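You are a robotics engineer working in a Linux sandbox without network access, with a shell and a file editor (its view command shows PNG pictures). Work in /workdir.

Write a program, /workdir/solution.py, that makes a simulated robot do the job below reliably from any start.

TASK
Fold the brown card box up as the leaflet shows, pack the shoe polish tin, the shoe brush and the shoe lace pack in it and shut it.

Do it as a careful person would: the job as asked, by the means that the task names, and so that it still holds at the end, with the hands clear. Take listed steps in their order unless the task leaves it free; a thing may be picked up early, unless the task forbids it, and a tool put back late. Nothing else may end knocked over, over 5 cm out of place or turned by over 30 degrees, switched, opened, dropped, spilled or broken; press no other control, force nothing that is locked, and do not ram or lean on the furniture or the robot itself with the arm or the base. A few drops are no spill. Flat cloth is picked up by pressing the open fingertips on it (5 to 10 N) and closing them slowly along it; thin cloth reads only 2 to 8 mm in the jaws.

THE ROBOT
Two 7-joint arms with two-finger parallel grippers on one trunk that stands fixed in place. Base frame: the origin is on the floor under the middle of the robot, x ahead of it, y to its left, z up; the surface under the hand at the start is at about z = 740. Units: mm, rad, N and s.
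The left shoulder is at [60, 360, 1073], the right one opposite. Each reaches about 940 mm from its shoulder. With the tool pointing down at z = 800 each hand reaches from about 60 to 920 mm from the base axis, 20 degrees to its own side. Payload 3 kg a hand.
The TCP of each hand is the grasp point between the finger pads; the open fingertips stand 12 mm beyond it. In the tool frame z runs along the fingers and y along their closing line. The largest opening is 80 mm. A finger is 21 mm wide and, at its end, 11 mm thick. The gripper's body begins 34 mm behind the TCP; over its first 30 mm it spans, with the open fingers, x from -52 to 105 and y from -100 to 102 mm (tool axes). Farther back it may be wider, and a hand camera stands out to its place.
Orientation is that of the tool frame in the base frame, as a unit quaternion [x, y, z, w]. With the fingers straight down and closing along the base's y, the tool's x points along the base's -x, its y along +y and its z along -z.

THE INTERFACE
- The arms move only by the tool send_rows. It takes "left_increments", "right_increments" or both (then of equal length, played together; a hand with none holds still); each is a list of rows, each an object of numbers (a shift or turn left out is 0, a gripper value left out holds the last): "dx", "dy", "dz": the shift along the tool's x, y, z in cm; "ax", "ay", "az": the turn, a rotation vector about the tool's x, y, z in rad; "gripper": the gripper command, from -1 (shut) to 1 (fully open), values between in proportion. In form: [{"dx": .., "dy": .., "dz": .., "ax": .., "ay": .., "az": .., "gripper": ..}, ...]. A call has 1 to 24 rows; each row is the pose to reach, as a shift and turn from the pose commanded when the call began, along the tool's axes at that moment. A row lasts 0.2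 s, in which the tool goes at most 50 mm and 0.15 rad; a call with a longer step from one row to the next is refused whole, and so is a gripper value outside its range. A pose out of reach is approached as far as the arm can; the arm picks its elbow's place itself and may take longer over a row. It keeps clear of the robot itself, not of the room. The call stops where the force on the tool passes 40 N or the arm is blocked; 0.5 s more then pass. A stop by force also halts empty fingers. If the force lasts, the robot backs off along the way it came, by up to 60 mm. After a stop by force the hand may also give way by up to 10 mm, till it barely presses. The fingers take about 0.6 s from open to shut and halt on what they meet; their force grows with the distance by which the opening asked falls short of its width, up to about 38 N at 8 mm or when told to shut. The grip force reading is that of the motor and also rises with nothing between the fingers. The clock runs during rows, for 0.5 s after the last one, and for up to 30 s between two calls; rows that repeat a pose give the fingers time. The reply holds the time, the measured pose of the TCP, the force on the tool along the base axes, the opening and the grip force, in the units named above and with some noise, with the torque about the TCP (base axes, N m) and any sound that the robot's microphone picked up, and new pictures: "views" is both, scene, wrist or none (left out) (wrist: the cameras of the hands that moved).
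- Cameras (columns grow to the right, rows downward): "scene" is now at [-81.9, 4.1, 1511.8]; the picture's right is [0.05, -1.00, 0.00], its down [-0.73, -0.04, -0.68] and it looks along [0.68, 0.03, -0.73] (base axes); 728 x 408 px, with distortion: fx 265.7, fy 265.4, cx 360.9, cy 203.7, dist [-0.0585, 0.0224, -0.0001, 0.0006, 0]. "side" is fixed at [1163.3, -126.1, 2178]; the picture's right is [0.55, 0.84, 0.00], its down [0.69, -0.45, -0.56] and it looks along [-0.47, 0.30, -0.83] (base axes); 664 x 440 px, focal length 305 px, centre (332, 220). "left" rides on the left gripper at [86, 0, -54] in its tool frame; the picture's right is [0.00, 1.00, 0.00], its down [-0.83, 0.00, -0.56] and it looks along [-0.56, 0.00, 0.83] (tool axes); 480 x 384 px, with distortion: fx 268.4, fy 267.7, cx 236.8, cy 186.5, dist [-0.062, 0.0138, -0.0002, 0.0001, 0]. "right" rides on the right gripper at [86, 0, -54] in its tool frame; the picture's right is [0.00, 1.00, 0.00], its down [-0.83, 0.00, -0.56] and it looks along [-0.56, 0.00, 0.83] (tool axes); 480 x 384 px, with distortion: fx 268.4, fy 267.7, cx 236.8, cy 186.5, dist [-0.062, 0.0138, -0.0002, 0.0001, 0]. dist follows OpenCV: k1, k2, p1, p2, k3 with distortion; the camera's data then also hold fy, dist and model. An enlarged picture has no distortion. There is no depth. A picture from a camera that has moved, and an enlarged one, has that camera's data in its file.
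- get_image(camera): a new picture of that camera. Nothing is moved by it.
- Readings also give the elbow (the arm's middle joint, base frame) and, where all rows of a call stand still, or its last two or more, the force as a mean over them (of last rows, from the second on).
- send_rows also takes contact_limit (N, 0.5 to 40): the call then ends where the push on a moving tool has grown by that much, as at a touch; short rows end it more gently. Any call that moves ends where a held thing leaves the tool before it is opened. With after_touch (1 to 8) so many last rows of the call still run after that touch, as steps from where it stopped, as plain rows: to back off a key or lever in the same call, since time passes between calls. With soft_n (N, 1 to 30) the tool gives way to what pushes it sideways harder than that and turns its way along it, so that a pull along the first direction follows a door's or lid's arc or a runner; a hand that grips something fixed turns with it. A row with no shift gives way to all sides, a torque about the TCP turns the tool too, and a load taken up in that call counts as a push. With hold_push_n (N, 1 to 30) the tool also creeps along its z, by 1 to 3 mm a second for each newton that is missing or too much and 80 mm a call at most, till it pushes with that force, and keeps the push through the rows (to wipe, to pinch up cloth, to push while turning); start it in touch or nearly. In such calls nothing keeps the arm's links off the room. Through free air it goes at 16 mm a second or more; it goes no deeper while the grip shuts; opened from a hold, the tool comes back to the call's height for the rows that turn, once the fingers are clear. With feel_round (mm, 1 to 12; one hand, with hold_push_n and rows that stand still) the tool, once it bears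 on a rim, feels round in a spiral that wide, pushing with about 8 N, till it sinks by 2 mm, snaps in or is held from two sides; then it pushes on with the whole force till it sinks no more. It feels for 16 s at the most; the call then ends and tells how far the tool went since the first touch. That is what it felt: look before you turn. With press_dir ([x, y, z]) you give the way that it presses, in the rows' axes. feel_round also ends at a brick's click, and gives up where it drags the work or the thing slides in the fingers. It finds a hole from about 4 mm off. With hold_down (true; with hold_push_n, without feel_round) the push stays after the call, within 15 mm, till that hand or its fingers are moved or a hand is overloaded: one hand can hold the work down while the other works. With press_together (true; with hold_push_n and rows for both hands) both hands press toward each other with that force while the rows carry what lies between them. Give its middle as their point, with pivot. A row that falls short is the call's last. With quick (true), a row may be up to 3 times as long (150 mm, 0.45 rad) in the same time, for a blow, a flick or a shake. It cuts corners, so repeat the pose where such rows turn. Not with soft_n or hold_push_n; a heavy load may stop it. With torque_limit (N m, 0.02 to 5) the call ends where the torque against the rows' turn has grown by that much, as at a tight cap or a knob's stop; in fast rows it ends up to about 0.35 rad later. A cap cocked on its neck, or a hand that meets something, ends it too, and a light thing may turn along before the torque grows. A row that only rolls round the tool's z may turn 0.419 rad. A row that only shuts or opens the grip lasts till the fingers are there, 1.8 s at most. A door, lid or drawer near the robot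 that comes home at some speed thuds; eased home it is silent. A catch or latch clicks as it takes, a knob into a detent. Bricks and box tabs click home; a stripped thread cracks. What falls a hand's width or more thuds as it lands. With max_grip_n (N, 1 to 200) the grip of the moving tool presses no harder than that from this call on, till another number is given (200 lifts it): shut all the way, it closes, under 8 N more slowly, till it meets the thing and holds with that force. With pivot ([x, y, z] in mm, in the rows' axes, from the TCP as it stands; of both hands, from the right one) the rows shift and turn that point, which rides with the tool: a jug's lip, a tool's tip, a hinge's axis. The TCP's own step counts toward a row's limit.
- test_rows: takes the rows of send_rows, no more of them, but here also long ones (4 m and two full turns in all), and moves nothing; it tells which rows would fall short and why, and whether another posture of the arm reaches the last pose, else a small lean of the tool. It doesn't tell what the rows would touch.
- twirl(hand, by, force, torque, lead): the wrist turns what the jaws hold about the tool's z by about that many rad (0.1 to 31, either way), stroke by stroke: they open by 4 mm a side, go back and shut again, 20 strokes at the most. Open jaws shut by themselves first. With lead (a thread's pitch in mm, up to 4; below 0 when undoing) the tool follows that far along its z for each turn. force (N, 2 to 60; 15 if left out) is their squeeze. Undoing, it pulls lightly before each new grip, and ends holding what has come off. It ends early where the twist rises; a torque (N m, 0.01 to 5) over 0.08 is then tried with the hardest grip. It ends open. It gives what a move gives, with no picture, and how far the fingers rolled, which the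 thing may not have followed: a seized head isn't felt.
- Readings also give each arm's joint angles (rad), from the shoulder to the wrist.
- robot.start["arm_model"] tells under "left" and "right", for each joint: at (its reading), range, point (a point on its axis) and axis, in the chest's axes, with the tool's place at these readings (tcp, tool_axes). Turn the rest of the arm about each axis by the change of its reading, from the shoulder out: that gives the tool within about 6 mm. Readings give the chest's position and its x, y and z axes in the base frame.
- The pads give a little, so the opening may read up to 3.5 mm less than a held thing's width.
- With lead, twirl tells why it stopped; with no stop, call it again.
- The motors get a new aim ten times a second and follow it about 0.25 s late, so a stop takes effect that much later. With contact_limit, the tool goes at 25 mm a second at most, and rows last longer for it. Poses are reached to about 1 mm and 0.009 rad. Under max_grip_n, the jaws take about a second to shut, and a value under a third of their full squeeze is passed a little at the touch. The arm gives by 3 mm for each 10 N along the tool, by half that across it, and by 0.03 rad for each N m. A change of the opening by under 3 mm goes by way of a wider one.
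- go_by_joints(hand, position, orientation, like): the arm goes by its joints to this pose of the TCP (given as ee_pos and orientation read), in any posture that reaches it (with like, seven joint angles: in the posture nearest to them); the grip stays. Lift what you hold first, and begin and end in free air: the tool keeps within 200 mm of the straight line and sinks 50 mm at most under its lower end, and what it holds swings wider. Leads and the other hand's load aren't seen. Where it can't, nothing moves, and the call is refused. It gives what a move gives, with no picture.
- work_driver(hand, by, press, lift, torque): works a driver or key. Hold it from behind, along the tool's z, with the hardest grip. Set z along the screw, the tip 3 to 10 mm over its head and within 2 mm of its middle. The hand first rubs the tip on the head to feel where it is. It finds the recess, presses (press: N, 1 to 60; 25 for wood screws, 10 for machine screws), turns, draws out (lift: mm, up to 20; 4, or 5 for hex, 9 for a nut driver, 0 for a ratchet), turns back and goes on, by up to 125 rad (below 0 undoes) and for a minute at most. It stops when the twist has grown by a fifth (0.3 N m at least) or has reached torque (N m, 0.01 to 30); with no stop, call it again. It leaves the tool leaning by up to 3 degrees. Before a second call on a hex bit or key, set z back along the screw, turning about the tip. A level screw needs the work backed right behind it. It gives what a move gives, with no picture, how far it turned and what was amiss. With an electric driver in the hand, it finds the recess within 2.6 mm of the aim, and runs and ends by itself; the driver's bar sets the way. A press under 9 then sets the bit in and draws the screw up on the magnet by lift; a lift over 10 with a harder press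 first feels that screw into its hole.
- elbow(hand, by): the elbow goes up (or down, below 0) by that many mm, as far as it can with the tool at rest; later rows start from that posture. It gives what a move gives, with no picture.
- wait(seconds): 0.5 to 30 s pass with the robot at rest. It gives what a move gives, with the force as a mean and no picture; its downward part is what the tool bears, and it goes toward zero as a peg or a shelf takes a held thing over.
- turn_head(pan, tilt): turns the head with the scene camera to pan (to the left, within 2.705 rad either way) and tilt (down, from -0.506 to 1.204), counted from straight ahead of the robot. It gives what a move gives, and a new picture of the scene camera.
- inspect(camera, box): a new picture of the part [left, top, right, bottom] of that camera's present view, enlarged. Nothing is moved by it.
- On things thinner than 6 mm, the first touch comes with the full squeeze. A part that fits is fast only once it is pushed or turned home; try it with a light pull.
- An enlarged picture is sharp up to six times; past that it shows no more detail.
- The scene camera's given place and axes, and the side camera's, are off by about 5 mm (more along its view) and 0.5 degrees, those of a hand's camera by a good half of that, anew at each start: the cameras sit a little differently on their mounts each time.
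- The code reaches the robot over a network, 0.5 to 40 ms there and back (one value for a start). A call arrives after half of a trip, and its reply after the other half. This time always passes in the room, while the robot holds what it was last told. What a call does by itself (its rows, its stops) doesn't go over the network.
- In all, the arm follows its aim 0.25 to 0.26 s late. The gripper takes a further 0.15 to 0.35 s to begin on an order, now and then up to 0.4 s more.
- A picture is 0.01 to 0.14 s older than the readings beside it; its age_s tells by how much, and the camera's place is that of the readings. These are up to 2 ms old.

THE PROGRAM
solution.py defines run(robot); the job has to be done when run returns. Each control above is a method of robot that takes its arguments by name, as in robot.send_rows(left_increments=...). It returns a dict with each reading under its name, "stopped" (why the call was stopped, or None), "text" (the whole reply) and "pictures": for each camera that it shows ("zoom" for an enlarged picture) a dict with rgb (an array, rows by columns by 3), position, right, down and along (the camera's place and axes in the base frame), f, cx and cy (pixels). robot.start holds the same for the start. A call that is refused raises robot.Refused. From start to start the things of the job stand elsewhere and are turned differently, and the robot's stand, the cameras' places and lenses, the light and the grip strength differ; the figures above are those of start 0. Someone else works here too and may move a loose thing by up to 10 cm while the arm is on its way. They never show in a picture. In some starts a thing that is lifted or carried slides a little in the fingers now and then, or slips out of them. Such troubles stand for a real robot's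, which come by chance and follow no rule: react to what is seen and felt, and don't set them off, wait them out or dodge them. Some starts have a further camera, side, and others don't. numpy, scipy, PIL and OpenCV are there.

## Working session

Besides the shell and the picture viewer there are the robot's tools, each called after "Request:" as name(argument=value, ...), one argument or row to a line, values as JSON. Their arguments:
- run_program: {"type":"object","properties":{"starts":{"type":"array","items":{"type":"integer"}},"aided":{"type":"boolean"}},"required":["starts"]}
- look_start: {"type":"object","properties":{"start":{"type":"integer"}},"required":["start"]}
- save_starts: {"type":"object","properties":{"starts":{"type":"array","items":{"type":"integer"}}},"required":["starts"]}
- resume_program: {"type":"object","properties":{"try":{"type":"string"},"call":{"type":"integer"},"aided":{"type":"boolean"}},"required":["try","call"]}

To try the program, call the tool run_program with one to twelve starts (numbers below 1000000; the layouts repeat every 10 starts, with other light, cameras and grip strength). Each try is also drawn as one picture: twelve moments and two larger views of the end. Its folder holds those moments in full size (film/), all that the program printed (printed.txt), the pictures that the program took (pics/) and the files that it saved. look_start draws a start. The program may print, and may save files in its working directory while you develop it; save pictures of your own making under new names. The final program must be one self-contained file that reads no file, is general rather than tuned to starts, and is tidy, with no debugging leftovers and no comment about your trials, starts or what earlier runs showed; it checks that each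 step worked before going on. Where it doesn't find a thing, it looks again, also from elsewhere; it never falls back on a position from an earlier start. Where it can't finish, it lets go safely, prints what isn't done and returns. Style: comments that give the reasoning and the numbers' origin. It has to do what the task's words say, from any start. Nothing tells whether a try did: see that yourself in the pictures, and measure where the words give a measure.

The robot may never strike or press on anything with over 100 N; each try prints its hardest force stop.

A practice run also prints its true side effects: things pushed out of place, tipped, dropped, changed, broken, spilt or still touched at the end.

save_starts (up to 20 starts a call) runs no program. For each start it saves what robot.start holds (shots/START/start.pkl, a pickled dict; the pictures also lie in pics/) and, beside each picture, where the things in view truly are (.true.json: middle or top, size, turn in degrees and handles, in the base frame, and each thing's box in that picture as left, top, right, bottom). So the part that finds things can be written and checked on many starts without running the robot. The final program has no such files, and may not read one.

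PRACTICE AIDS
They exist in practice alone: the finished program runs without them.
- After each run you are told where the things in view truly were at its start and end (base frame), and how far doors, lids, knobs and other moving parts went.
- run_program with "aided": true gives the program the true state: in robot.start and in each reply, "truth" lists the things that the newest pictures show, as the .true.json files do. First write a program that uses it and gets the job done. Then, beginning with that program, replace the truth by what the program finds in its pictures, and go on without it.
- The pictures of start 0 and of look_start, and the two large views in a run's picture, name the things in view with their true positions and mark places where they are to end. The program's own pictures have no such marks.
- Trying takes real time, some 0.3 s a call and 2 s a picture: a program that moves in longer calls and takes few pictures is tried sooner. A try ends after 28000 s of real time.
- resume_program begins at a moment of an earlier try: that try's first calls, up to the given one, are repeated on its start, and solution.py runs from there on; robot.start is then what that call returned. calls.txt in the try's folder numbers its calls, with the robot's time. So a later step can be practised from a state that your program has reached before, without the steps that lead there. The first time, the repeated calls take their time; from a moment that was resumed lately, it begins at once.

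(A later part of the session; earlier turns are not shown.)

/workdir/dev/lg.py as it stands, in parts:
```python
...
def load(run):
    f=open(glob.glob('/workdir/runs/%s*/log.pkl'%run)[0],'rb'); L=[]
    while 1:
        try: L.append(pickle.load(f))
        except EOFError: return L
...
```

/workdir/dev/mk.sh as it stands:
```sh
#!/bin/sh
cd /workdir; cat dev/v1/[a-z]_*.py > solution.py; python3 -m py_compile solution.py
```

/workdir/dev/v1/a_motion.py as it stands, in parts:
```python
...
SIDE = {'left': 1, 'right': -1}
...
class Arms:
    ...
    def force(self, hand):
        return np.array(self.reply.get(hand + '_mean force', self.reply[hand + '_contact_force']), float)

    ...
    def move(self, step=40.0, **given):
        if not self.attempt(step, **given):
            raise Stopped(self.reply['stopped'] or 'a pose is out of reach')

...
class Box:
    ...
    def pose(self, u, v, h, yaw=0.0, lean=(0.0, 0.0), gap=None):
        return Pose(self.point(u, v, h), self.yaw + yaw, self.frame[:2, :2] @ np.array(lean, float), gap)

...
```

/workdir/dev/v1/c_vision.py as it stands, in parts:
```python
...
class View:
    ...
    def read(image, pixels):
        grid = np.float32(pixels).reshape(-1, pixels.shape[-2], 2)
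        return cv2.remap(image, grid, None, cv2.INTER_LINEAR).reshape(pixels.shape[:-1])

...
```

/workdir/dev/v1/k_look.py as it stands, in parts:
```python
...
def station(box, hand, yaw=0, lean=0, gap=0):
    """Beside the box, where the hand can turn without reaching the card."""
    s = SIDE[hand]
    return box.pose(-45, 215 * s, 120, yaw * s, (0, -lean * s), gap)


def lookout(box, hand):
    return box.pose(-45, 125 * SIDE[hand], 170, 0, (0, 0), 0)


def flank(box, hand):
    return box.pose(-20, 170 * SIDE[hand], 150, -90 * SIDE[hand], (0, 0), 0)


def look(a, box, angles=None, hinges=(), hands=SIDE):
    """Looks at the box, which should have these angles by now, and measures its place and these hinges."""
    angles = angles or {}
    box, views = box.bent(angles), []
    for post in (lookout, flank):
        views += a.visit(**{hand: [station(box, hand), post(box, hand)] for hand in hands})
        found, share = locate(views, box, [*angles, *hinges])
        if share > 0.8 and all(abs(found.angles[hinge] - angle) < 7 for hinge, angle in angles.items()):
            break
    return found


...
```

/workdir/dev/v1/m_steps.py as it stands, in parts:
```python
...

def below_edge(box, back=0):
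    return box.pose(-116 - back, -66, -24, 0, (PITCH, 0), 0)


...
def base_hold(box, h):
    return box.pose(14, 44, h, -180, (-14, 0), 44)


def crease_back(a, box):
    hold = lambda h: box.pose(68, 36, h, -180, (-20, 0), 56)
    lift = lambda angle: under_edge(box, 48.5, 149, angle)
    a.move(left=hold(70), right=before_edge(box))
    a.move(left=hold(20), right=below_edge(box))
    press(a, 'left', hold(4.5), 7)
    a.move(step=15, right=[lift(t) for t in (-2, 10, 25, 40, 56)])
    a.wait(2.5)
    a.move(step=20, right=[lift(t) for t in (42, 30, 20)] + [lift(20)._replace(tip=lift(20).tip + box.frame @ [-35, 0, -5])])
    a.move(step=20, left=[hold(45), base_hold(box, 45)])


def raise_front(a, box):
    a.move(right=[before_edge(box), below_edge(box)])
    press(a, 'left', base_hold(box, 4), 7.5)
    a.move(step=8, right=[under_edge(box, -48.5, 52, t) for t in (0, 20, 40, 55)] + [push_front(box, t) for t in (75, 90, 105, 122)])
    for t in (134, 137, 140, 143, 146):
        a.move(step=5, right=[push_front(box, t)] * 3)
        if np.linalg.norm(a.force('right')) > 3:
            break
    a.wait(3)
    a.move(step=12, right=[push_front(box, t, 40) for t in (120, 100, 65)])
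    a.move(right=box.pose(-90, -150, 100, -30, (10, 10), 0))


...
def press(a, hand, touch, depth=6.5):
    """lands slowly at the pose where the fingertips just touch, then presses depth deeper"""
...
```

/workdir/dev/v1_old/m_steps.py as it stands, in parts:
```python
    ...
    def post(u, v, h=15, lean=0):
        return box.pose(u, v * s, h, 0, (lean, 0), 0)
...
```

Request:
run_program(
  starts=[0,5,6,7,8,9],
  aided=true,
)

```text
start 0: the program ran to its end; ended at 72 s after 30 calls; force stops 0; side effects: none; picture: runs/050_start0/film.png
truly, at the start (base frame, mm): brown card box middle [659.0, 35.0, 741.0], turned -127.0 degrees; shoe polish tin middle [605.0, 292.0, 749.0], turned -121.0 degrees; brown card box inside top [662.0, 33.0, 742.0], turned -127.0 degrees; shoe brush middle [641.0, -268.0, 751.0], turned -54.0 degrees; shoe lace pack middle [736.0, -251.0, 749.0], turned -92.0 degrees; brown card box left front ear middle [660.0, 158.0, 741.0], turned to -0.0 degrees (shut 90.0, open 0.0); brown card box front wall middle [600.0, 80.0, 741.0], turned to 0.0 degrees (shut 90.0, open 0.0); brown card box left outer wall middle [723.0, 121.0, 741.0], turned to -0.0 degrees (shut 90.0, open 0.0); brown card box left wall top middle [740.0, 144.0, 741.0], turned to -0.0 degrees (shut 90.0, open 0.0); brown card box left inner wall middle [757.0, 166.0, 741.0], turned to -0.0 degrees (shut 90.0, open 0.0); brown card box right front ear middle [541.0, -1.0, 741.0], turned to -0.0 degrees (shut 90.0, open 0.0); brown card box right inner wall middle [561.0, -95.0, 741.0], turned to -0.0 degrees (shut 90.0, open 0.0); brown card box right wall top middle [578.0, -73.0, 741.0], turned to -0.0 degrees (shut 90.0, open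 0.0); brown card box left back ear middle [777.0, 71.0, 741.0], turned to 0.0 degrees (shut 90.0, open 0.0); brown card box right outer wall middle [595.0, -50.0, 741.0], turned to -0.0 degrees (shut 90.0, open 0.0); brown card box back wall middle [719.0, -10.0, 741.0], turned to -0.0 degrees (shut 90.0, open 0.0)
truly, at the end (base frame, mm): brown card box middle [592.0, 20.0, 760.0], turned -90.0 degrees; shoe polish tin middle [605.0, 292.0, 749.0], turned -121.0 degrees; brown card box inside top [596.0, 20.0, 760.0], turned -90.0 degrees; shoe brush middle [641.0, -268.0, 751.0], turned -54.0 degrees; shoe lace pack middle [736.0, -251.0, 749.0], turned -92.0 degrees; brown card box left outer wall middle [592.0, 127.0, 760.0], turned to 0.7 degrees (shut 90.0, open 0.0); brown card box front wall middle [524.0, 21.0, 790.0], turned to 1.1 degrees (shut 90.0, open 0.0); brown card box back wall middle [662.0, 20.0, 741.0], turned to 23.3 degrees (shut 90.0, open 0.0); brown card box left front ear middle [525.0, 120.0, 789.0], turned to 0.0 degrees (shut 90.0, open 0.0); brown card box left back ear middle [660.0, 120.0, 741.0], turned to 0.2 degrees (shut 90.0, open 0.0); brown card box left wall top middle [592.0, 156.0, 761.0], turned to -0.1 degrees (shut 90.0, open 0.0); brown card box left inner wall middle [592.0, 183.0, 761.0], turned to 0.1 degrees (shut 90.0, open 0.0); brown card box right front ear middle [525.0, -79.0, 789.0], turned to 0.0 degrees (shut 90.0, open 0.0); brown card box lid middle [735.0, 20.0, 741.0], turned to 0.1 degrees (shut 90.0, open 0.0); brown card box left lid wing middle [737.0, 112.0, 741.0], turned to 0.2 degrees (shut 90.0, open 0.0); brown card box right outer wall middle [592.0, -87.0, 760.0], turned to 0.5 degrees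 (shut 90.0, open 0.0)
truly, parts that move: brown card box left front ear turns from 90 (shut) to 0 (open) degrees: -0 at the start, -0 to -0 on the way, 0 at the end; brown card box front wall turns from 90 (shut) to 0 (open) degrees: 0 at the start, 0 to 2.6 on the way, 1.1 at the end; brown card box left outer wall turns from 90 (shut) to 0 (open) degrees: -0 at the start, -0.1 to 0.7 on the way, 0.7 at the end; brown card box left wall top turns from 90 (shut) to 0 (open) degrees: -0 at the start, -0.2 to -0 on the way, -0.1 at the end; brown card box left inner wall turns from 90 (shut) to 0 (open) degrees: -0 at the start, -0 to 0.3 on the way, 0.1 at the end; brown card box right front ear turns from 90 (shut) to 0 (open) degrees: -0 at the start, -0 to -0 on the way, 0 at the end; brown card box right inner wall turns from 90 (shut) to 0 (open) degrees: -0 at the start, -0 to 0.4 on the way, 0.3 at the end; brown card box right wall top turns from 90 (shut) to 0 (open) degrees: -0 at the start, -0.3 to -0 on the way, -0.3 at the end
FAIL 30 a pose is out of reach

start 5: the program ran to its end; ended at 58 s after 25 calls; force stops 0; side effects: none; picture: runs/050_start5/film.png
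truly, at the start (base frame, mm): brown card box middle [631.0, -54.0, 741.0], turned -103.0 degrees; shoe polish tin middle [666.0, 297.0, 749.0], turned -101.0 degrees; brown card box inside top [635.0, -55.0, 742.0], turned -103.0 degrees; shoe brush middle [619.0, -309.0, 751.0], turned -75.0 degrees; shoe lace pack middle [727.0, -329.0, 749.0], turned -82.0 degrees; brown card box right front ear middle [537.0, -134.0, 741.0], turned to -0.0 degrees (shut 90.0, open 0.0); brown card box right inner wall middle [594.0, -212.0, 741.0], turned to -0.0 degrees (shut 90.0, open 0.0); brown card box right wall top middle [600.0, -185.0, 741.0], turned to -0.0 degrees (shut 90.0, open 0.0); brown card box right outer wall middle [606.0, -158.0, 741.0], turned to -0.0 degrees (shut 90.0, open 0.0); brown card box left front ear middle [583.0, 59.0, 741.0], turned to -0.0 degrees (shut 90.0, open 0.0); brown card box right back ear middle [679.0, -167.0, 741.0], turned to 0.0 degrees (shut 90.0, open 0.0); brown card box front wall middle [559.0, -37.0, 741.0], turned to 0.0 degrees (shut 90.0, open 0.0); brown card box left inner wall middle [668.0, 105.0, 741.0], turned to -0.0 degrees (shut 90.0, open 0.0); brown card box left wall top middle [662.0, 78.0, 741.0], turned to -0.0 degrees (shut 90.0, open 0.0); brown card box left outer wall middle [655.0, 50.0, 741.0], turned to -0.0 degrees (shut 90.0, open 0.0); brown card box back wall middle [703.0, -71.0, 741.0], turned to -0.0 degrees (shut 90.0, open 0.0)
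truly, at the end (base frame, mm): brown card box middle [592.0, -6.0, 761.0], turned -90.0 degrees; shoe polish tin middle [666.0, 297.0, 749.0], turned -101.0 degrees; brown card box inside top [596.0, -6.0, 760.0], turned -90.0 degrees; shoe brush middle [619.0, -309.0, 751.0], turned -75.0 degrees; shoe lace pack middle [727.0, -329.0, 749.0], turned -82.0 degrees; brown card box left outer wall middle [593.0, 101.0, 761.0], turned to 0.6 degrees (shut 90.0, open 0.0); brown card box front wall middle [525.0, -6.0, 792.0], turned to 1.3 degrees (shut 90.0, open 0.0); brown card box back wall middle [663.0, -6.0, 741.0], turned to 24.3 degrees (shut 90.0, open 0.0); brown card box left front ear middle [526.0, 93.0, 791.0], turned to 0.0 degrees (shut 90.0, open 0.0); brown card box left back ear middle [661.0, 93.0, 741.0], turned to 0.2 degrees (shut 90.0, open 0.0); brown card box left wall top middle [593.0, 129.0, 761.0], turned to -0.2 degrees (shut 90.0, open 0.0); brown card box left inner wall middle [593.0, 157.0, 762.0], turned to 0.2 degrees (shut 90.0, open 0.0); brown card box right front ear middle [526.0, -105.0, 791.0], turned to 0.0 degrees (shut 90.0, open 0.0); brown card box lid middle [736.0, -6.0, 741.0], turned to 0.1 degrees (shut 90.0, open 0.0); brown card box left lid wing middle [737.0, 85.0, 741.0], turned to 0.2 degrees (shut 90.0, open 0.0); brown card box right outer wall middle [592.0, -113.0, 761.0], turned to 0.5 degrees (shut 90.0, open 0.0)
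truly, parts that move: brown card box right front ear turns from 90 (shut) to 0 (open) degrees: -0 at the start, -0 to -0 on the way, 0 at the end; brown card box right inner wall turns from 90 (shut) to 0 (open) degrees: -0 at the start, -0 to 0.4 on the way, 0.3 at the end; brown card box right wall top turns from 90 (shut) to 0 (open) degrees: -0 at the start, -0.3 to -0 on the way, -0.3 at the end; brown card box right outer wall turns from 90 (shut) to 0 (open) degrees: -0 at the start, -0 to 0.5 on the way, 0.5 at the end; brown card box left front ear turns from 90 (shut) to 0 (open) degrees: -0 at the start, -0 to -0 on the way, 0 at the end; brown card box right back ear turns from 90 (shut) to 0 (open) degrees: 0 at the start, 0 to 0.1 on the way, 0.1 at the end; brown card box front wall turns from 90 (shut) to 0 (open) degrees: 0 at the start, 0 to 3.1 on the way, 1.3 at the end; brown card box left inner wall turns from 90 (shut) to 0 (open) degrees: -0 at the start, -0 to 0.2 on the way, 0.2 at the end
FAIL 25 a pose is out of reach

start 6: the program ran to its end; ended at 116 s after 44 calls; force stops 0; side effects: none; picture: runs/050_start6/film.png
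truly, at the start (base frame, mm): brown card box middle [654.0, 24.0, 741.0], turned -62.0 degrees; shoe polish tin middle [661.0, 277.0, 749.0], turned -99.0 degrees; brown card box inside top [657.0, 26.0, 742.0], turned -62.0 degrees; shoe brush middle [640.0, -274.0, 751.0], turned -59.0 degrees; shoe lace pack middle [740.0, -285.0, 749.0], turned -90.0 degrees; brown card box left inner wall middle [578.0, 168.0, 741.0], turned to -0.0 degrees (shut 90.0, open 0.0); brown card box left wall top middle [591.0, 144.0, 741.0], turned to -0.0 degrees (shut 90.0, open 0.0); brown card box left outer wall middle [604.0, 119.0, 741.0], turned to -0.0 degrees (shut 90.0, open 0.0); brown card box left back ear middle [672.0, 145.0, 741.0], turned to 0.0 degrees (shut 90.0, open 0.0); brown card box left front ear middle [543.0, 78.0, 741.0], turned to -0.0 degrees (shut 90.0, open 0.0); brown card box left lid wing middle [744.0, 174.0, 741.0], turned to 0.0 degrees (shut 90.0, open 0.0); brown card box right front ear middle [635.0, -98.0, 741.0], turned to -0.0 degrees (shut 90.0, open 0.0); brown card box back wall middle [720.0, 58.0, 741.0], turned to -0.0 degrees (shut 90.0, open 0.0); brown card box front wall middle [588.0, -11.0, 741.0], turned to 0.0 degrees (shut 90.0, open 0.0); brown card box right inner wall middle [729.0, -121.0, 741.0], turned to -0.0 degrees (shut 90.0, open 0.0); brown card box lid middle [785.0, 92.0, 741.0], turned to -0.0 degrees (shut 90.0, open 0.0)
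truly, at the end (base frame, mm): brown card box middle [594.0, -3.0, 762.0], turned -89.0 degrees; shoe polish tin middle [661.0, 277.0, 749.0], turned -99.0 degrees; brown card box inside top [598.0, -3.0, 761.0], turned -89.0 degrees; shoe brush middle [640.0, -274.0, 751.0], turned -59.0 degrees; shoe lace pack middle [740.0, -285.0, 749.0], turned -90.0 degrees; brown card box right front ear middle [531.0, -104.0, 794.0], turned to 1.3 degrees (shut 90.0, open 0.0); brown card box front wall middle [527.0, -5.0, 794.0], turned to 1.3 degrees (shut 90.0, open 0.0); brown card box left outer wall middle [592.0, 104.0, 762.0], turned to 0.8 degrees (shut 90.0, open 0.0); brown card box left front ear middle [526.0, 94.0, 793.0], turned to 0.0 degrees (shut 90.0, open 0.0); brown card box back wall middle [664.0, -2.0, 741.0], turned to 25.4 degrees (shut 90.0, open 0.0); brown card box left wall top middle [591.0, 132.0, 762.0], turned to -0.3 degrees (shut 90.0, open 0.0); brown card box left back ear middle [660.0, 97.0, 741.0], turned to 0.6 degrees (shut 90.0, open 0.0); brown card box right inner wall middle [598.0, -166.0, 762.0], turned to 0.2 degrees (shut 90.0, open 0.0); brown card box right wall top middle [597.0, -139.0, 762.0], turned to -0.2 degrees (shut 90.0, open 0.0); brown card box right outer wall middle [597.0, -110.0, 762.0], turned to 0.5 degrees (shut 90.0, open 0.0); brown card box left inner wall middle [591.0, 159.0, 763.0], turned to 0.3 degrees (shut 90.0, open 0.0)
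truly, parts that move: brown card box left inner wall turns from 90 (shut) to 0 (open) degrees: -0 at the start, -0 to 0.3 on the way, 0.3 at the end; brown card box left wall top turns from 90 (shut) to 0 (open) degrees: -0 at the start, -0.3 to -0 on the way, -0.3 at the end; brown card box left outer wall turns from 90 (shut) to 0 (open) degrees: -0 at the start, -0 to 0.9 on the way, 0.8 at the end; brown card box left back ear turns from 90 (shut) to 0 (open) degrees: 0 at the start, 0 to 0.6 on the way, 0.6 at the end; brown card box left front ear turns from 90 (shut) to 0 (open) degrees: -0 at the start, -0 to -0 on the way, 0 at the end; brown card box left lid wing turns from 90 (shut) to 0 (open) degrees: 0 at the start, 0 to 0.2 on the way, 0.2 at the end; brown card box right front ear turns from 90 (shut) to 0 (open) degrees: -0 at the start, -0 to 2.5 on the way, 1.3 at the end; brown card box back wall turns from 90 (shut) to 0 (open) degrees: -0 at the start, -0 to 54.8 on the way, 25.4 at the end
FAIL 44 a pose is out of reach

start 7: the program ran to its end; ended at 58 s after 25 calls; force stops 0; side effects: none; picture: runs/050_start7/film.png
truly, at the start (base frame, mm): brown card box middle [633.0, -49.0, 741.0], turned -105.0 degrees; shoe polish tin middle [669.0, 330.0, 749.0], turned -91.0 degrees; brown card box inside top [637.0, -50.0, 742.0], turned -105.0 degrees; shoe brush middle [623.0, -312.0, 751.0], turned -101.0 degrees; shoe lace pack middle [736.0, -328.0, 749.0], turned -91.0 degrees; brown card box right inner wall middle [592.0, -206.0, 741.0], turned to -0.0 degrees (shut 90.0, open 0.0); brown card box right wall top middle [599.0, -180.0, 741.0], turned to -0.0 degrees (shut 90.0, open 0.0); brown card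 box right outer wall middle [606.0, -152.0, 741.0], turned to -0.0 degrees (shut 90.0, open 0.0); brown card box right front ear middle [538.0, -126.0, 741.0], turned to -0.0 degrees (shut 90.0, open 0.0); brown card box right back ear middle [679.0, -163.0, 741.0], turned to 0.0 degrees (shut 90.0, open 0.0); brown card box left inner wall middle [674.0, 109.0, 741.0], turned to -0.0 degrees (shut 90.0, open 0.0); brown card box left wall top middle [667.0, 82.0, 741.0], turned to -0.0 degrees (shut 90.0, open 0.0); brown card box left front ear middle [588.0, 66.0, 741.0], turned to -0.0 degrees (shut 90.0, open 0.0); brown card box left outer wall middle [660.0, 55.0, 741.0], turned to -0.0 degrees (shut 90.0, open 0.0); brown card box right lid wing middle [754.0, -175.0, 741.0], turned to 0.0 degrees (shut 90.0, open 0.0); brown card box front wall middle [561.0, -30.0, 741.0], turned to 0.0 degrees (shut 90.0, open 0.0)
truly, at the end (base frame, mm): brown card box middle [589.0, 8.0, 761.0], turned -90.0 degrees; shoe polish tin middle [669.0, 330.0, 749.0], turned -91.0 degrees; brown card box inside top [593.0, 8.0, 760.0], turned -90.0 degrees; shoe brush middle [623.0, -312.0, 751.0], turned -101.0 degrees; shoe lace pack middle [736.0, -328.0, 749.0], turned -91.0 degrees; brown card box left outer wall middle [589.0, 115.0, 761.0], turned to 0.6 degrees (shut 90.0, open 0.0); brown card box front wall middle [522.0, 8.0, 792.0], turned to 1.3 degrees (shut 90.0, open 0.0); brown card box back wall middle [660.0, 8.0, 741.0], turned to 24.5 degrees (shut 90.0, open 0.0); brown card box left front ear middle [523.0, 107.0, 792.0], turned to 0.0 degrees (shut 90.0, open 0.0); brown card box left back ear middle [658.0, 107.0, 741.0], turned to 0.2 degrees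 (shut 90.0, open 0.0); brown card box left wall top middle [590.0, 143.0, 762.0], turned to -0.1 degrees (shut 90.0, open 0.0); brown card box left inner wall middle [590.0, 171.0, 762.0], turned to 0.1 degrees (shut 90.0, open 0.0); brown card box right front ear middle [523.0, -91.0, 792.0], turned to 0.0 degrees (shut 90.0, open 0.0); brown card box lid middle [733.0, 8.0, 741.0], turned to 0.1 degrees (shut 90.0, open 0.0); brown card box left lid wing middle [734.0, 100.0, 741.0], turned to 0.2 degrees (shut 90.0, open 0.0); brown card box right outer wall middle [589.0, -99.0, 761.0], turned to 0.5 degrees (shut 90.0, open 0.0)
truly, parts that move: brown card box right inner wall turns from 90 (shut) to 0 (open) degrees: -0 at the start, -0 to 0.4 on the way, 0.2 at the end; brown card box right wall top turns from 90 (shut) to 0 (open) degrees: -0 at the start, -0.4 to -0 on the way, -0.2 at the end; brown card box right outer wall turns from 90 (shut) to 0 (open) degrees: -0 at the start, -0 to 0.5 on the way, 0.5 at the end; brown card box right front ear turns from 90 (shut) to 0 (open) degrees: -0 at the start, -0 to -0 on the way, 0 at the end; brown card box right back ear turns from 90 (shut) to 0 (open) degrees: 0 at the start, 0 to 0.1 on the way, 0.1 at the end; brown card box left inner wall turns from 90 (shut) to 0 (open) degrees: -0 at the start, -0 to 0.3 on the way, 0.1 at the end; brown card box left wall top turns from 90 (shut) to 0 (open) degrees: -0 at the start, -0.2 to -0 on the way, -0.1 at the end; brown card box left front ear turns from 90 (shut) to 0 (open) degrees: -0 at the start, -0 to -0 on the way, 0 at the end
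FAIL 25 a pose is out of reach

start 8: the program ran to its end; ended at 60 s after 24 calls; force stops 0; side effects: none; picture: runs/050_start8/film.png
truly, at the start (base frame, mm): brown card box middle [655.0, -27.0, 741.0], turned -118.0 degrees; shoe polish tin middle [656.0, 278.0, 749.0], turned -76.0 degrees; brown card box inside top [658.0, -29.0, 742.0], turned -118.0 degrees; shoe brush middle [648.0, -281.0, 751.0], turned -78.0 degrees; shoe lace pack middle [722.0, -268.0, 749.0], turned -69.0 degrees; brown card box left front ear middle [638.0, 95.0, 741.0], turned to -0.0 degrees (shut 90.0, open 0.0); brown card box left inner wall middle [732.0, 117.0, 741.0], turned to -0.0 degrees (shut 90.0, open 0.0); brown card box left wall top middle [719.0, 92.0, 741.0], turned to -0.0 degrees (shut 90.0, open 0.0); brown card box left outer wall middle [705.0, 67.0, 741.0], turned to -0.0 degrees (shut 90.0, open 0.0); brown card box front wall middle [589.0, 8.0, 741.0], turned to 0.0 degrees (shut 90.0, open 0.0); brown card box left back ear middle [766.0, 26.0, 741.0], turned to 0.0 degrees (shut 90.0, open 0.0); brown card box right inner wall middle [578.0, -171.0, 741.0], turned to -0.0 degrees (shut 90.0, open 0.0); brown card box right wall top middle [591.0, -146.0, 741.0], turned to -0.0 degrees (shut 90.0, open 0.0); brown card box right front ear middle [544.0, -80.0, 741.0], turned to -0.0 degrees (shut 90.0, open 0.0); brown card box back wall middle [721.0, -62.0, 741.0], turned to -0.0 degrees (shut 90.0, open 0.0); brown card box right outer wall middle [604.0, -121.0, 741.0], turned to -0.0 degrees (shut 90.0, open 0.0)
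truly, at the end (base frame, mm): brown card box middle [595.0, 5.0, 761.0], turned -91.0 degrees; shoe polish tin middle [656.0, 278.0, 749.0], turned -76.0 degrees; brown card box inside top [599.0, 5.0, 761.0], turned -91.0 degrees; shoe brush middle [648.0, -281.0, 751.0], turned -78.0 degrees; shoe lace pack middle [722.0, -268.0, 749.0], turned -69.0 degrees; brown card box left outer wall middle [597.0, 112.0, 762.0], turned to 0.6 degrees (shut 90.0, open 0.0); brown card box front wall middle [528.0, 6.0, 793.0], turned to 1.4 degrees (shut 90.0, open 0.0); brown card box back wall middle [665.0, 4.0, 741.0], turned to 24.9 degrees (shut 90.0, open 0.0); brown card box left front ear middle [531.0, 106.0, 793.0], turned to 0.0 degrees (shut 90.0, open 0.0); brown card box left back ear middle [665.0, 103.0, 741.0], turned to 0.2 degrees (shut 90.0, open 0.0); brown card box left wall top middle [598.0, 140.0, 762.0], turned to -0.2 degrees (shut 90.0, open 0.0); brown card box left inner wall middle [599.0, 168.0, 762.0], turned to 0.2 degrees (shut 90.0, open 0.0); brown card box right front ear middle [528.0, -93.0, 793.0], turned to 0.0 degrees (shut 90.0, open 0.0); brown card box lid middle [739.0, 2.0, 741.0], turned to 0.1 degrees (shut 90.0, open 0.0); brown card box left lid wing middle [742.0, 94.0, 741.0], turned to 0.2 degrees (shut 90.0, open 0.0); brown card box right outer wall middle [593.0, -102.0, 762.0], turned to 0.5 degrees (shut 90.0, open 0.0)
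truly, parts that move: brown card box left front ear turns from 90 (shut) to 0 (open) degrees: -0 at the start, -0 to -0 on the way, 0 at the end; brown card box left inner wall turns from 90 (shut) to 0 (open) degrees: -0 at the start, -0 to 0.3 on the way, 0.2 at the end; brown card box left wall top turns from 90 (shut) to 0 (open) degrees: -0 at the start, -0.3 to -0 on the way, -0.2 at the end; brown card box left outer wall turns from 90 (shut) to 0 (open) degrees: -0 at the start, -0 to 0.6 on the way, 0.6 at the end; brown card box front wall turns from 90 (shut) to 0 (open) degrees: 0 at the start, 0 to 4.4 on the way, 1.4 at the end; brown card box left back ear turns from 90 (shut) to 0 (open) degrees: 0 at the start, 0 to 0.2 on the way, 0.2 at the end; brown card box right inner wall turns from 90 (shut) to 0 (open) degrees: -0 at the start, -0 to 0.4 on the way, 0.3 at the end; brown card box right wall top turns from 90 (shut) to 0 (open) degrees: -0 at the start, -0.4 to -0 on the way, -0.3 at the end
FAIL 24 a pose is out of reach

start 9: the program ran to its end; ended at 46 s after 18 calls; force stops 0; side effects: none; picture: runs/050_start9/film.png
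truly, at the start (base frame, mm): brown card box middle [613.0, -2.0, 741.0], turned -90.0 degrees; shoe polish tin middle [624.0, 334.0, 749.0], turned -86.0 degrees; brown card box inside top [617.0, -2.0, 742.0], turned -90.0 degrees; shoe brush middle [615.0, -334.0, 751.0], turned -88.0 degrees; shoe lace pack middle [728.0, -262.0, 749.0], turned -78.0 degrees; brown card box right front ear middle [541.0, -101.0, 741.0], turned to -0.0 degrees (shut 90.0, open 0.0); brown card box right inner wall middle [614.0, -165.0, 741.0], turned to -0.0 degrees (shut 90.0, open 0.0); brown card box right wall top middle [614.0, -137.0, 741.0], turned to -0.0 degrees (shut 90.0, open 0.0); brown card box left inner wall middle [613.0, 161.0, 741.0], turned to -0.0 degrees (shut 90.0, open 0.0); brown card box right outer wall middle [613.0, -109.0, 741.0], turned to -0.0 degrees (shut 90.0, open 0.0); brown card box left wall top middle [613.0, 134.0, 741.0], turned to -0.0 degrees (shut 90.0, open 0.0); brown card box left outer wall middle [613.0, 105.0, 741.0], turned to -0.0 degrees (shut 90.0, open 0.0); brown card box left front ear middle [540.0, 97.0, 741.0], turned to -0.0 degrees (shut 90.0, open 0.0); brown card box left back ear middle [686.0, 98.0, 741.0], turned to 0.0 degrees (shut 90.0, open 0.0); brown card box front wall middle [539.0, -2.0, 741.0], turned to 0.0 degrees (shut 90.0, open 0.0); brown card box right back ear middle [686.0, -101.0, 741.0], turned to 0.0 degrees (shut 90.0, open 0.0)
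truly, at the end (base frame, mm): brown card box middle [587.0, 30.0, 761.0], turned -90.0 degrees; shoe polish tin middle [624.0, 334.0, 749.0], turned -86.0 degrees; brown card box inside top [591.0, 30.0, 760.0], turned -90.0 degrees; shoe brush middle [615.0, -334.0, 751.0], turned -88.0 degrees; shoe lace pack middle [728.0, -262.0, 749.0], turned -78.0 degrees; brown card box left outer wall middle [588.0, 137.0, 761.0], turned to 0.6 degrees (shut 90.0, open 0.0); brown card box front wall middle [520.0, 30.0, 793.0], turned to 1.4 degrees (shut 90.0, open 0.0); brown card box back wall middle [657.0, 29.0, 741.0], turned to 24.6 degrees (shut 90.0, open 0.0); brown card box left front ear middle [522.0, 129.0, 792.0], turned to 0.0 degrees (shut 90.0, open 0.0); brown card box left back ear middle [656.0, 129.0, 741.0], turned to 0.3 degrees (shut 90.0, open 0.0); brown card box left wall top middle [588.0, 165.0, 762.0], turned to -0.1 degrees (shut 90.0, open 0.0); brown card box left inner wall middle [588.0, 193.0, 762.0], turned to 0.2 degrees (shut 90.0, open 0.0); brown card box right front ear middle [521.0, -69.0, 792.0], turned to 0.0 degrees (shut 90.0, open 0.0); brown card box lid middle [731.0, 29.0, 741.0], turned to 0.1 degrees (shut 90.0, open 0.0); brown card box left lid wing middle [732.0, 121.0, 741.0], turned to 0.3 degrees (shut 90.0, open 0.0); brown card box right outer wall middle [587.0, -77.0, 761.0], turned to 0.5 degrees (shut 90.0, open 0.0)
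truly, parts that move: brown card box right front ear turns from 90 (shut) to 0 (open) degrees: -0 at the start, -0 to -0 on the way, 0 at the end; brown card box right inner wall turns from 90 (shut) to 0 (open) degrees: -0 at the start, -0 to 0.2 on the way, 0.1 at the end; brown card box right wall top turns from 90 (shut) to 0 (open) degrees: -0 at the start, -0.2 to -0 on the way, -0.1 at the end; brown card box left inner wall turns from 90 (shut) to 0 (open) degrees: -0 at the start, -0 to 0.3 on the way, 0.2 at the end; brown card box right outer wall turns from 90 (shut) to 0 (open) degrees: -0 at the start, -0 to 0.5 on the way, 0.5 at the end; brown card box left wall top turns from 90 (shut) to 0 (open) degrees: -0 at the start, -0.2 to -0 on the way, -0.1 at the end; brown card box left outer wall turns from 90 (shut) to 0 (open) degrees: -0 at the start, -0 to 0.7 on the way, 0.6 at the end; brown card box left front ear turns from 90 (shut) to 0 (open) degrees: -0 at the start, -0 to -0 on the way, 0 at the end
FAIL 18 a pose is out of reach
```

```bash
cd /workdir; cut -c1-330 runs/050_start9/dev.txt | head -12; grep -v -E "^ +(File|\^|~|[a-z])" runs/050_start6/dev.txt | cut -c1-250 | tail -9; python3 - <<'E'
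import sys; sys.path.insert(0,'dev'); from lg import *
L=load('050_start9')
for n,name,c,kw,r in L[-4:]: print(n,c[:2],[l[:420] for l in r['text'].split('\n') if 'reach' in l], r['left_joint angles'], r['right_joint angles'])
E
```

```text
[3] t14 ['drag:7', 'fold_and_pack:2'] 0.2s box [613.5  -1.3] y-0.0 q0.99 err [0.5 0.7] -0.0
[9] t24 ['drag:7', 'fold_and_pack:2'] 0.1s box [581.9  31. ] y-0.5 q0.96 err [0.9 0. ] -0.3
   NOTE 18 ['look:5', 'achieve:7'] None ['right hand out of reach, approached as far as the arm can: row 8 (row 8: the arm would meet the other arm; short by 10.0 mm and 0.0 rad)']
Traceback (most recent call last):
  File "solution.py", line 1312, in run
    fold_and_pack(a)
    ~~~~~~~~~~~~~^^^
  File "solution.py", line 1165, in fold_and_pack
    box = achieve(a, box, crease_back, {'back': 23}, 16, hands=['right'])
  File "solution.py", line 627, in achieve
    box = look(a, box, angles, hinges, hands)
  File "solution.py", line 601, in look
[9] t26 ['drag:7', 'fold_and_pack:2'] 0.2s box [623.2  10.9] y15.3 q0.99 err [-0.8 -0.1] 0.0
[15] t38 ['drag:7', 'fold_and_pack:2'] 0.2s box [587.7  -2.2] y0.7 q0.97 err [-0.3 -0.2] -0.2
[24] t61 ['look:6', 'achieve:7'] 0.9s box [618.8  -4.2] y-0.3 q0.40 err [25.8 -1.2] -1.3 bW=21(25)
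[25] t66 ['look:6', 'achieve:7'] 1.8s box [580.1  -9.3] y4.8 q0.35 err [-12.9  -6.3] 3.8 bW=3(25)
[34] t88 ['look:6', 'achieve:7'] 0.9s box [620.7   0.3] y-0.4 q0.37 err [26.7  3.3] -1.3 bW=24(26)
[35] t93 ['look:6', 'achieve:7'] 1.7s box [578.  -10.9] y5.9 q0.31 err [-16.   -7.9] 5.1 bW=4(26)
   NOTE 44 ['look:5', 'achieve:7'] None ['right hand out of reach, approached as far as the arm can: row 3 (row 3: the arm would meet the other arm; short by 20.0 mm and 0.07 rad)']
Traceback (most recent call last):
<run_path>.Stopped: a pose is out of reach
15 ['crease_back:7', 'achieve:4'] [] [0.003, 1.094, 0.588, 1.328, -0.421, 1.187, -2.524] [1.517, 0.634, -0.956, 2.339, -0.714, -0.103, 1.525]
16 ['crease_back:8', 'achieve:4'] [] [0.003, 1.094, 0.588, 1.328, -0.421, 1.187, -2.524] [1.792, 0.895, -0.998, 2.499, -0.517, -0.302, 1.665]
17 ['crease_back:9', 'achieve:4'] [] [-0.11, 0.824, 0.639, 1.758, -0.44, 0.962, -2.429] [1.792, 0.895, -0.997, 2.499, -0.517, -0.302, 1.665]
18 ['look:5', 'achieve:7'] ['right hand out of reach, approached as far as the arm can: row 8 (row 8: the arm would meet the other arm; short by 10.0 mm and 0.0 rad)'] [-0.11, 0.824, 0.641, 1.759, -0.436, 0.963, -2.429] [0.398, 0.201, 0.101, 2.244, -0.038, 0.7, 0.531]
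```

```bash
cd /workdir; python3 - <<'E'
p='dev/v1/k_look.py'; s=open(p).read()
s=s.replace('''def lookout(box, hand):
    return box.pose(-45, 125 * SIDE[hand], 170, 0, (0, 0), 0)''','''def lookout(box, hand, out=125):
    return box.pose(-45, out * SIDE[hand], 170, 0, (0, 0), 0)''')
s=s.replace('''def flank(box, hand):
    return box.pose(-20, 170 * SIDE[hand], 150''','''def flank(box, hand, out=125):
    return box.pose(-20, (out + 45) * SIDE[hand], 150''')
s=s.replace("[station(box, hand), post(box, hand)] for hand in hands})","[station(box, hand), post(box, hand, 125 if len(hands) == 2 else 175)] for hand in hands})")
open(p,'w').write(s)
p='dev/v1/m_steps.py'; s=open(p).read()
s=s.replace('''    a.move(step=20, left=[hold(45), base_hold(box, 45)])
''','''    a.move(step=20, left=[hold(45), base_hold(box, 45)])
    press(a, 'left', base_hold(box, 4), 7.5)
''')
s=s.replace('''    press(a, 'left', base_hold(box, 4), 7.5)
    a.move(step=8, right=[under_edge''','''    if a.force('left')[2] < 7:
        press(a, 'left', base_hold(box, 4), 7.5)
    a.move(step=8, right=[under_edge''')
s=s.replace("def below_edge(box, back=0):\n    return box.pose(-116 - back,","def below_edge(box):\n    return box.pose(-116,")
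open(p,'w').write(s)
E
sh dev/mk.sh
```

```text
(no output)
```

Request:
run_program(
  starts=[9],
  aided=true,
)

```text
start 9: the program ran to its end; ended at 562 s after 242 calls; force stops 0; side effects: none; picture: runs/051_start9/film.png
truly, at the start (base frame, mm): brown card box middle [613.0, -2.0, 741.0], turned -90.0 degrees; shoe polish tin middle [624.0, 334.0, 749.0], turned -86.0 degrees; brown card box inside top [617.0, -2.0, 742.0], turned -90.0 degrees; shoe brush middle [615.0, -334.0, 751.0], turned -88.0 degrees; shoe lace pack middle [728.0, -262.0, 749.0], turned -78.0 degrees; brown card box right front ear middle [541.0, -101.0, 741.0], turned to -0.0 degrees (shut 90.0, open 0.0); brown card box right inner wall middle [614.0, -165.0, 741.0], turned to -0.0 degrees (shut 90.0, open 0.0); brown card box right wall top middle [614.0, -137.0, 741.0], turned to -0.0 degrees (shut 90.0, open 0.0); brown card box left inner wall middle [613.0, 161.0, 741.0], turned to -0.0 degrees (shut 90.0, open 0.0); brown card box right outer wall middle [613.0, -109.0, 741.0], turned to -0.0 degrees (shut 90.0, open 0.0); brown card box left wall top middle [613.0, 134.0, 741.0], turned to -0.0 degrees (shut 90.0, open 0.0); brown card box left outer wall middle [613.0, 105.0, 741.0], turned to -0.0 degrees (shut 90.0, open 0.0); brown card box left front ear middle [540.0, 97.0, 741.0], turned to -0.0 degrees (shut 90.0, open 0.0); brown card box left back ear middle [686.0, 98.0, 741.0], turned to 0.0 degrees (shut 90.0, open 0.0); brown card box front wall middle [539.0, -2.0, 741.0], turned to 0.0 degrees (shut 90.0, open 0.0); brown card box right back ear middle [686.0, -101.0, 741.0], turned to 0.0 degrees (shut 90.0, open 0.0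)
truly, at the end (base frame, mm): brown card box middle [593.0, 43.0, 741.0], turned -89.0 degrees; shoe polish tin middle [589.0, 40.0, 751.0], turned -86.0 degrees; brown card box inside top [597.0, 43.0, 742.0], turned -89.0 degrees; shoe brush middle [593.0, 94.0, 753.0], turned -179.0 degrees; shoe lace pack middle [592.0, -2.0, 751.0], turned -179.0 degrees; brown card box left wall top middle [592.0, 122.0, 793.0], turned to 88.9 degrees (shut 90.0, open 0.0); brown card box right wall top middle [595.0, -36.0, 793.0], turned to 86.5 degrees (shut 90.0, open 0.0); brown card box left front ear middle [562.0, 121.0, 767.0], turned to 89.4 degrees (shut 90.0, open 0.0); brown card box right front ear middle [565.0, -36.0, 767.0], turned to 89.4 degrees (shut 90.0, open 0.0); brown card box left lid wing middle [591.0, 116.0, 772.0], turned to 88.8 degrees (shut 90.0, open 0.0); brown card box right lid wing middle [594.0, -30.0, 772.0], turned to 89.0 degrees (shut 90.0, open 0.0); brown card box left outer wall middle [592.0, 124.0, 767.0], turned to 89.5 degrees (shut 90.0, open 0.0); brown card box left inner wall middle [592.0, 119.0, 768.0], turned to 90.3 degrees (shut 90.0, open 0.0); brown card box right outer wall middle [595.0, -38.0, 767.0], turned to 89.5 degrees (shut 90.0, open 0.0); brown card box right inner wall middle [595.0, -33.0, 768.0], turned to 92.7 degrees (shut 90.0, open 0.0); brown card box left back ear middle [619.0, 122.0, 765.0], turned to 89.4 degrees (shut 90.0, open 0.0)
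truly, parts that move: brown card box right front ear turns from 90 (shut) to 0 (open) degrees: -0 at the start, -3.3 to 155.3 on the way, 89.4 at the end; brown card box right inner wall turns from 90 (shut) to 0 (open) degrees: -0 at the start, -0 to 108.9 on the way, 92.7 at the end; brown card box right wall top turns from 90 (shut) to 0 (open) degrees: -0 at the start, -0.2 to 88.4 on the way, 86.5 at the end; brown card box left inner wall turns from 90 (shut) to 0 (open) degrees: -0 at the start, -0 to 107.7 on the way, 90.3 at the end; brown card box right outer wall turns from 90 (shut) to 0 (open) degrees: -0 at the start, -2 to 91.3 on the way, 89.5 at the end; brown card box left wall top turns from 90 (shut) to 0 (open) degrees: -0 at the start, -0.2 to 91.3 on the way, 88.9 at the end; brown card box left outer wall turns from 90 (shut) to 0 (open) degrees: -0 at the start, -1.9 to 90.6 on the way, 89.5 at the end; brown card box left front ear turns from 90 (shut) to 0 (open) degrees: -0 at the start, -3.3 to 155.1 on the way, 89.4 at the end
```

View /workdir/runs/051_start9/film.png

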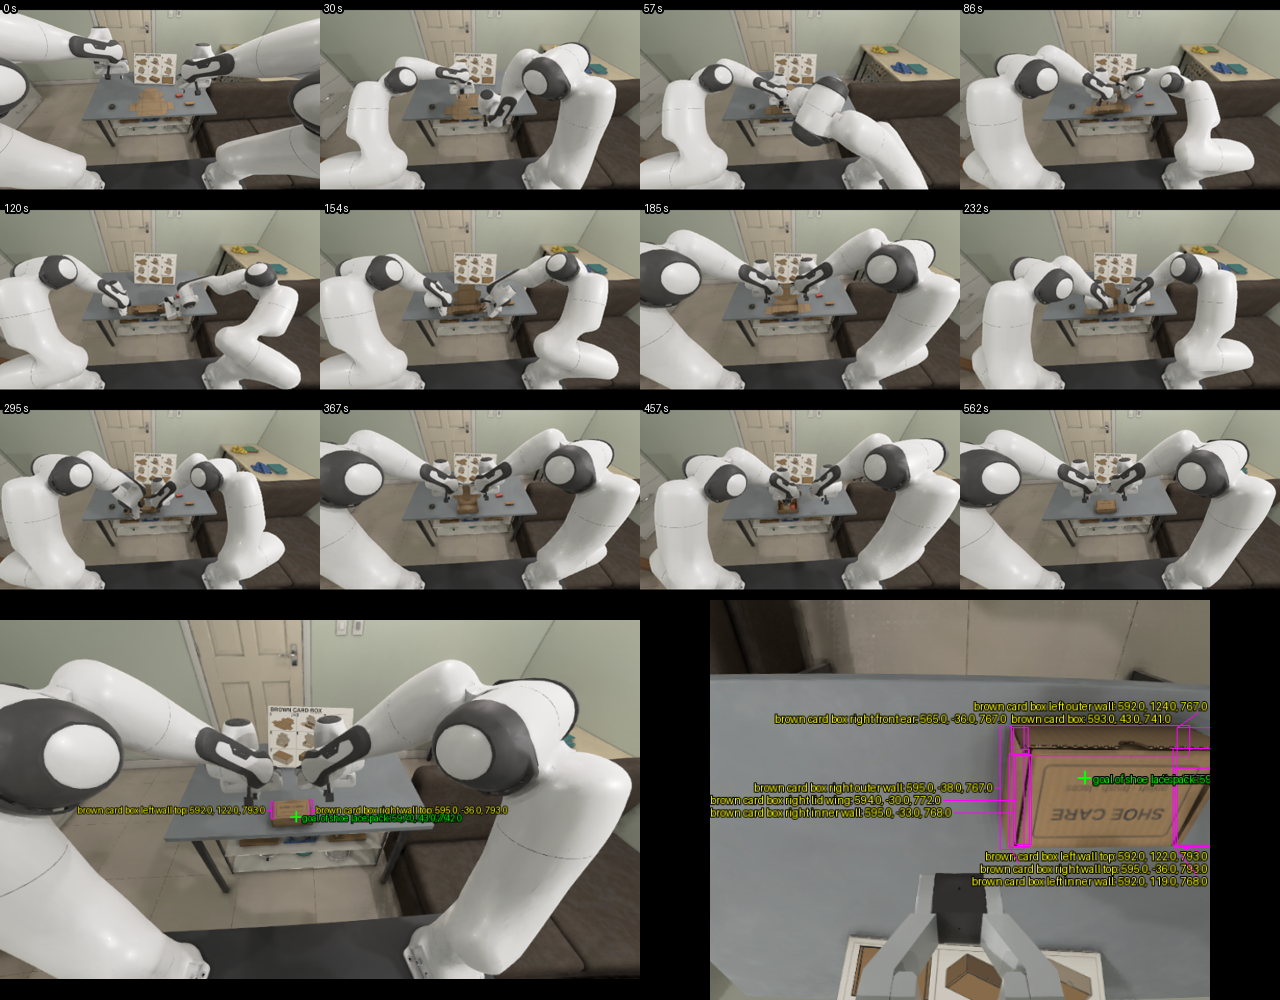

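```bash
cd /workdir; cp solution.py dev/sol_051.py; sed -E "s/\['look:6', //; s/ (LfE|LbE|RfE|RbE|LWt|RWt|LiW|RiW)=(89|90)\([^)]*\)//g" runs/051_start9/dev.txt | cut -c1-200; python3 dev/lg.py 051_start9 60 245 RbE,LbE,bW,RWt,LWt,Lid,tuck,LLidw,RLidw | grep -E "roll_in:(15|23|29)|close_lid|fold_wing|leave_wing" | cut -c1-150
```

```text
[3] t14 ['drag:7', 'fold_and_pack:2'] 0.2s box [613.5  -1.1] y-0.0 q0.99 err [0.5 0.9] -0.0
[9] t24 ['drag:7', 'fold_and_pack:2'] 0.1s box [581.   31.5] y-0.3 q0.99 err [-0.   0.5] -0.1
[20] t50 'achieve:7'] 0.3s box [583.1  30.4] y-0.3 q0.96 err [1.1 0.4] -0.3 bW=23(23)
[30] t72 'achieve:7'] 0.5s box [586.8  28.9] y1.5 q0.97 err [0.8 0.9] -0.4 fW=80(81) bW=23(23)
[52] t129 'achieve:7'] 1.8s box [586.2  28.8] y1.4 q0.98 err [1.2 0.8] -0.6 fW=80(?) bW=82(?)
[75] t185 'achieve:7'] 4.0s box [586.9  28.7] y1.7 q0.97 err [0.9 0.7] -0.2 fW=71(?) bW=69(?) RfE=86(88) RbE=83(83)
[98] t243 'achieve:7'] 3.6s box [587.9  28.4] y1.5 q0.95 err [0.9 0.4] -0.3 fW=71(?) bW=68(?) LbE=84(83) RfE=86(88) RbE=83(83)
   NOTE 125 ['roll_in:29', 'fold_side:2'] None ['heard: click']
[128] t310 'fold_side:7'] 0.9s box [589.5  29.4] y1.4 q0.85 err [1.5 1.4] -0.6 fW=86(86) bW=84(83) LbE=84(83) RoW=89(?)
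   NOTE 152 ['roll_in:23', 'fold_side:2'] None ['heard: click']
[157] t367 'fold_side:7'] 1.7s box [590.3  28.2] y1.2 q0.90 err [0.3 0.2] 0.2 fW=86(?) bW=84(?) LoW=90(89) RoW=89(89)
[157] spot lace pack r [ 728.9 -263.3  100. ] [ 132.3 -294.4] true ([728.0, -262.0, 749.0], -78.0)
[160] spot lace pack r [ 726.9 -258.6  102. ] [ 130.4 -289.7] true ([728.0, -262.0, 749.0], -78.0)
[170] spot lace pack r [591.2  -2.1   1. ] [  0.2 -30.3] true ([588.0, -3.0, 751.0], -179.0)
[170] spot brush r None None true ([615.0, -334.0, 751.0], -88.0)
[171] spot brush r None None true ([615.0, -334.0, 751.0], -88.0)
[171] spot brush l None None true ([615.0, -334.0, 751.0], -88.0)
[172] spot brush r [ 615.9 -332.9   92. ] [  17.9 -361.6] true ([615.0, -334.0, 751.0], -88.0)
[175] spot brush r [ 615.1 -330.9   92. ] [  17.2 -359.6] true ([615.0, -334.0, 751.0], -88.0)
[185] spot brush r [594.2  61.4   2. ] [ 4.7 33.1] true ([590.0, 60.0, 753.0], -178.0)
[185] spot tin r None None true ([624.0, 334.0, 749.0], -86.0)
[186] spot tin r None None true ([624.0, 334.0, 749.0], -86.0)
[186] spot tin l [625. 336.   0.] [ 41.3 307. ] true ([624.0, 334.0, 749.0], -86.0)
[195] spot tin l [625. 335.   0.] [ 41.3 306. ] true ([624.0, 334.0, 749.0], -86.0)
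[204] spot tin l [588.  37.   0.] [-2.1  8.8] true ([586.0, 36.0, 751.0], -86.0)
[205] t468 'fold_and_pack:12'] 1.4s box [590.3  39.7] y1.1 q0.91 err [1.3 0.7] 0.1 fW=86(?) bW=84(?) LoW=90(89) RoW=89(89)
[217] t500 'shut:7'] 2.0s box [588.7  40. ] y1.1 q0.90 err [0.7 1. ] -0.1 fW=86(?) bW=84(?) LoW=90(89) LLidw=86(89) RoW=89(89)
[242] t562 'shut:14'] 1.3s box [594.   43.9] y1.0 q0.89 err [1.  0.9] -0.0 fW=86(?) bW=90(?) Lid=95(?) tuck=88(?) LoW=90(90) LLidw=86(89) RoW=89(90) RLidw=90(89)
117 roll_in:15 R-7,-70,25 g34 | box588,28 y1 RbE=89 LbE=83 bW=79 RWt=74 RLidw=1
122 roll_in:23 R-7,-78,7 F-3,-10,23 g7 | box589,30 y2 RbE=90 LbE=83 bW=80 RWt=73 LWt=0
123 roll_in:29 R-7,-78,6 F-2,-7,26 g7 | box589,30 y2 RbE=90 LbE=83 bW=81 RWt=80 LWt=0
124 roll_in:29 R-6,-78,7 F-2,-4,27 g7 | box589,30 y2 RbE=90 LbE=83 bW=82 RWt=87 LWt=0
125 roll_in:29 R-6,-78,7 F-1,-3,28 g7 | box589,30 y2 RbE=90 LbE=83 bW=83 RWt=88 LWt=0 click
147 roll_in:15 L-7,71,26 g34 | box589,28 y1 RbE=89 LbE=89 RWt=87 LWt=91
152 roll_in:23 L-6,78,7 F-6,6,23 g6 | box590,27 y1 RbE=89 LbE=90 RWt=87 LWt=89 click
210 fold_wing:2 L121,103,106 g80 | box590,39 y1 RbE=89 LbE=89 bW=83 RWt=87 LWt=89 Lid=0 tuck=0 LLidw=-2 RLidw=1
211 fold_wing:4 L83,55,110 g80 | box588,39 y1 LbE=89 bW=83 RWt=87 LWt=89 Lid=-0 tuck=1 LLidw=139 RLidw=1
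212 fold_wing:6 L58,55,113 g9 | box589,39 y1 LbE=89 bW=83 LWt=89 Lid=-0 tuck=1 LLidw=161 RLidw=1
213 leave_wing:2 L54,54,113 g80 | box587,39 y1 LbE=89 bW=83 LWt=89 Lid=-1 tuck=2 LLidw=89 RLidw=1
214 leave_wing:3 L72,166,112 g80 | box588,39 y1 LbE=89 bW=83 RWt=87 LWt=89 Lid=-0 tuck=1 LLidw=89 RLidw=1
222 fold_wing:2 R121,-103,107 F-0,-2,0 g80 | box588,40 y1 RbE=89 LbE=89 bW=83 RWt=87 LWt=89 Lid=0 tuck=0 LLidw=89 RLidw=1
223 fold_wing:4 R78,-54,91 g80 | box588,40 y1 RbE=89 bW=83 RWt=87 Lid=0 tuck=0 LLidw=89 RLidw=136
224 fold_wing:6 R55,-54,94 g13 | box587,40 y1 RbE=89 bW=83 RWt=87 Lid=-0 tuck=1 LLidw=89 RLidw=152
230 leave_wing:2 R49,-56,94 g80 | box589,43 y0 RbE=89 bW=84 RWt=87 LWt=89 Lid=-0 tuck=100 LLidw=88 RLidw=89
231 leave_wing:3 R73,-167,112 g80 | box589,43 y0 RbE=89 LbE=89 bW=84 RWt=87 LWt=89 Lid=-0 tuck=99 LLidw=88 RLidw=89
232 close_lid:12 L18,-3,129 g41 | box589,43 y0 RbE=89 bW=86 RWt=87 LWt=89 Lid=15 tuck=102 LLidw=88 RLidw=89
233 close_lid:12 L-12,-3,98 g41 | box589,43 y0 bW=92 RWt=86 LWt=89 Lid=38 tuck=112 LLidw=88 RLidw=89
234 close_lid:12 L-28,-3,70 g41 | box595,43 y1 bW=92 RWt=86 LWt=89 Lid=64 tuck=104 LLidw=88 RLidw=89
235 close_lid:14 L-32,-3,62 g41 | box593,43 y1 bW=92 RWt=86 LWt=89 Lid=78 tuck=98 LLidw=88 RLidw=89
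236 close_lid:16 L-33,-3,57 g41 | box593,43 y1 bW=92 RWt=86 LWt=89 Lid=91 tuck=88 LLidw=89 RLidw=89
237 close_lid:18 L-33,-3,57 F-1,0,5 g41 | box593,43 y1 bW=92 RWt=86 LWt=89 Lid=91 tuck=88 LLidw=89 RLidw=89
238 close_lid:18 L-33,-3,56 F-2,1,6 g40 | box593,43 y1 bW=91 RWt=86 LWt=89 Lid=91 tuck=88 LLidw=89 RLidw=89
239 close_lid:20 | box594,43 y1 bW=91 RWt=86 LWt=89 Lid=91 tuck=88 LLidw=89 RLidw=89
240 close_lid:21 L-33,-3,94 g41 | box593,43 y1 bW=91 RWt=86 LWt=89 Lid=91 tuck=88 LLidw=89 RLidw=89
241 close_lid:22 L-24,212,150 g0 | box593,43 y1 RbE=89 RWt=86 LWt=89 LLidw=89 RLidw=89
```

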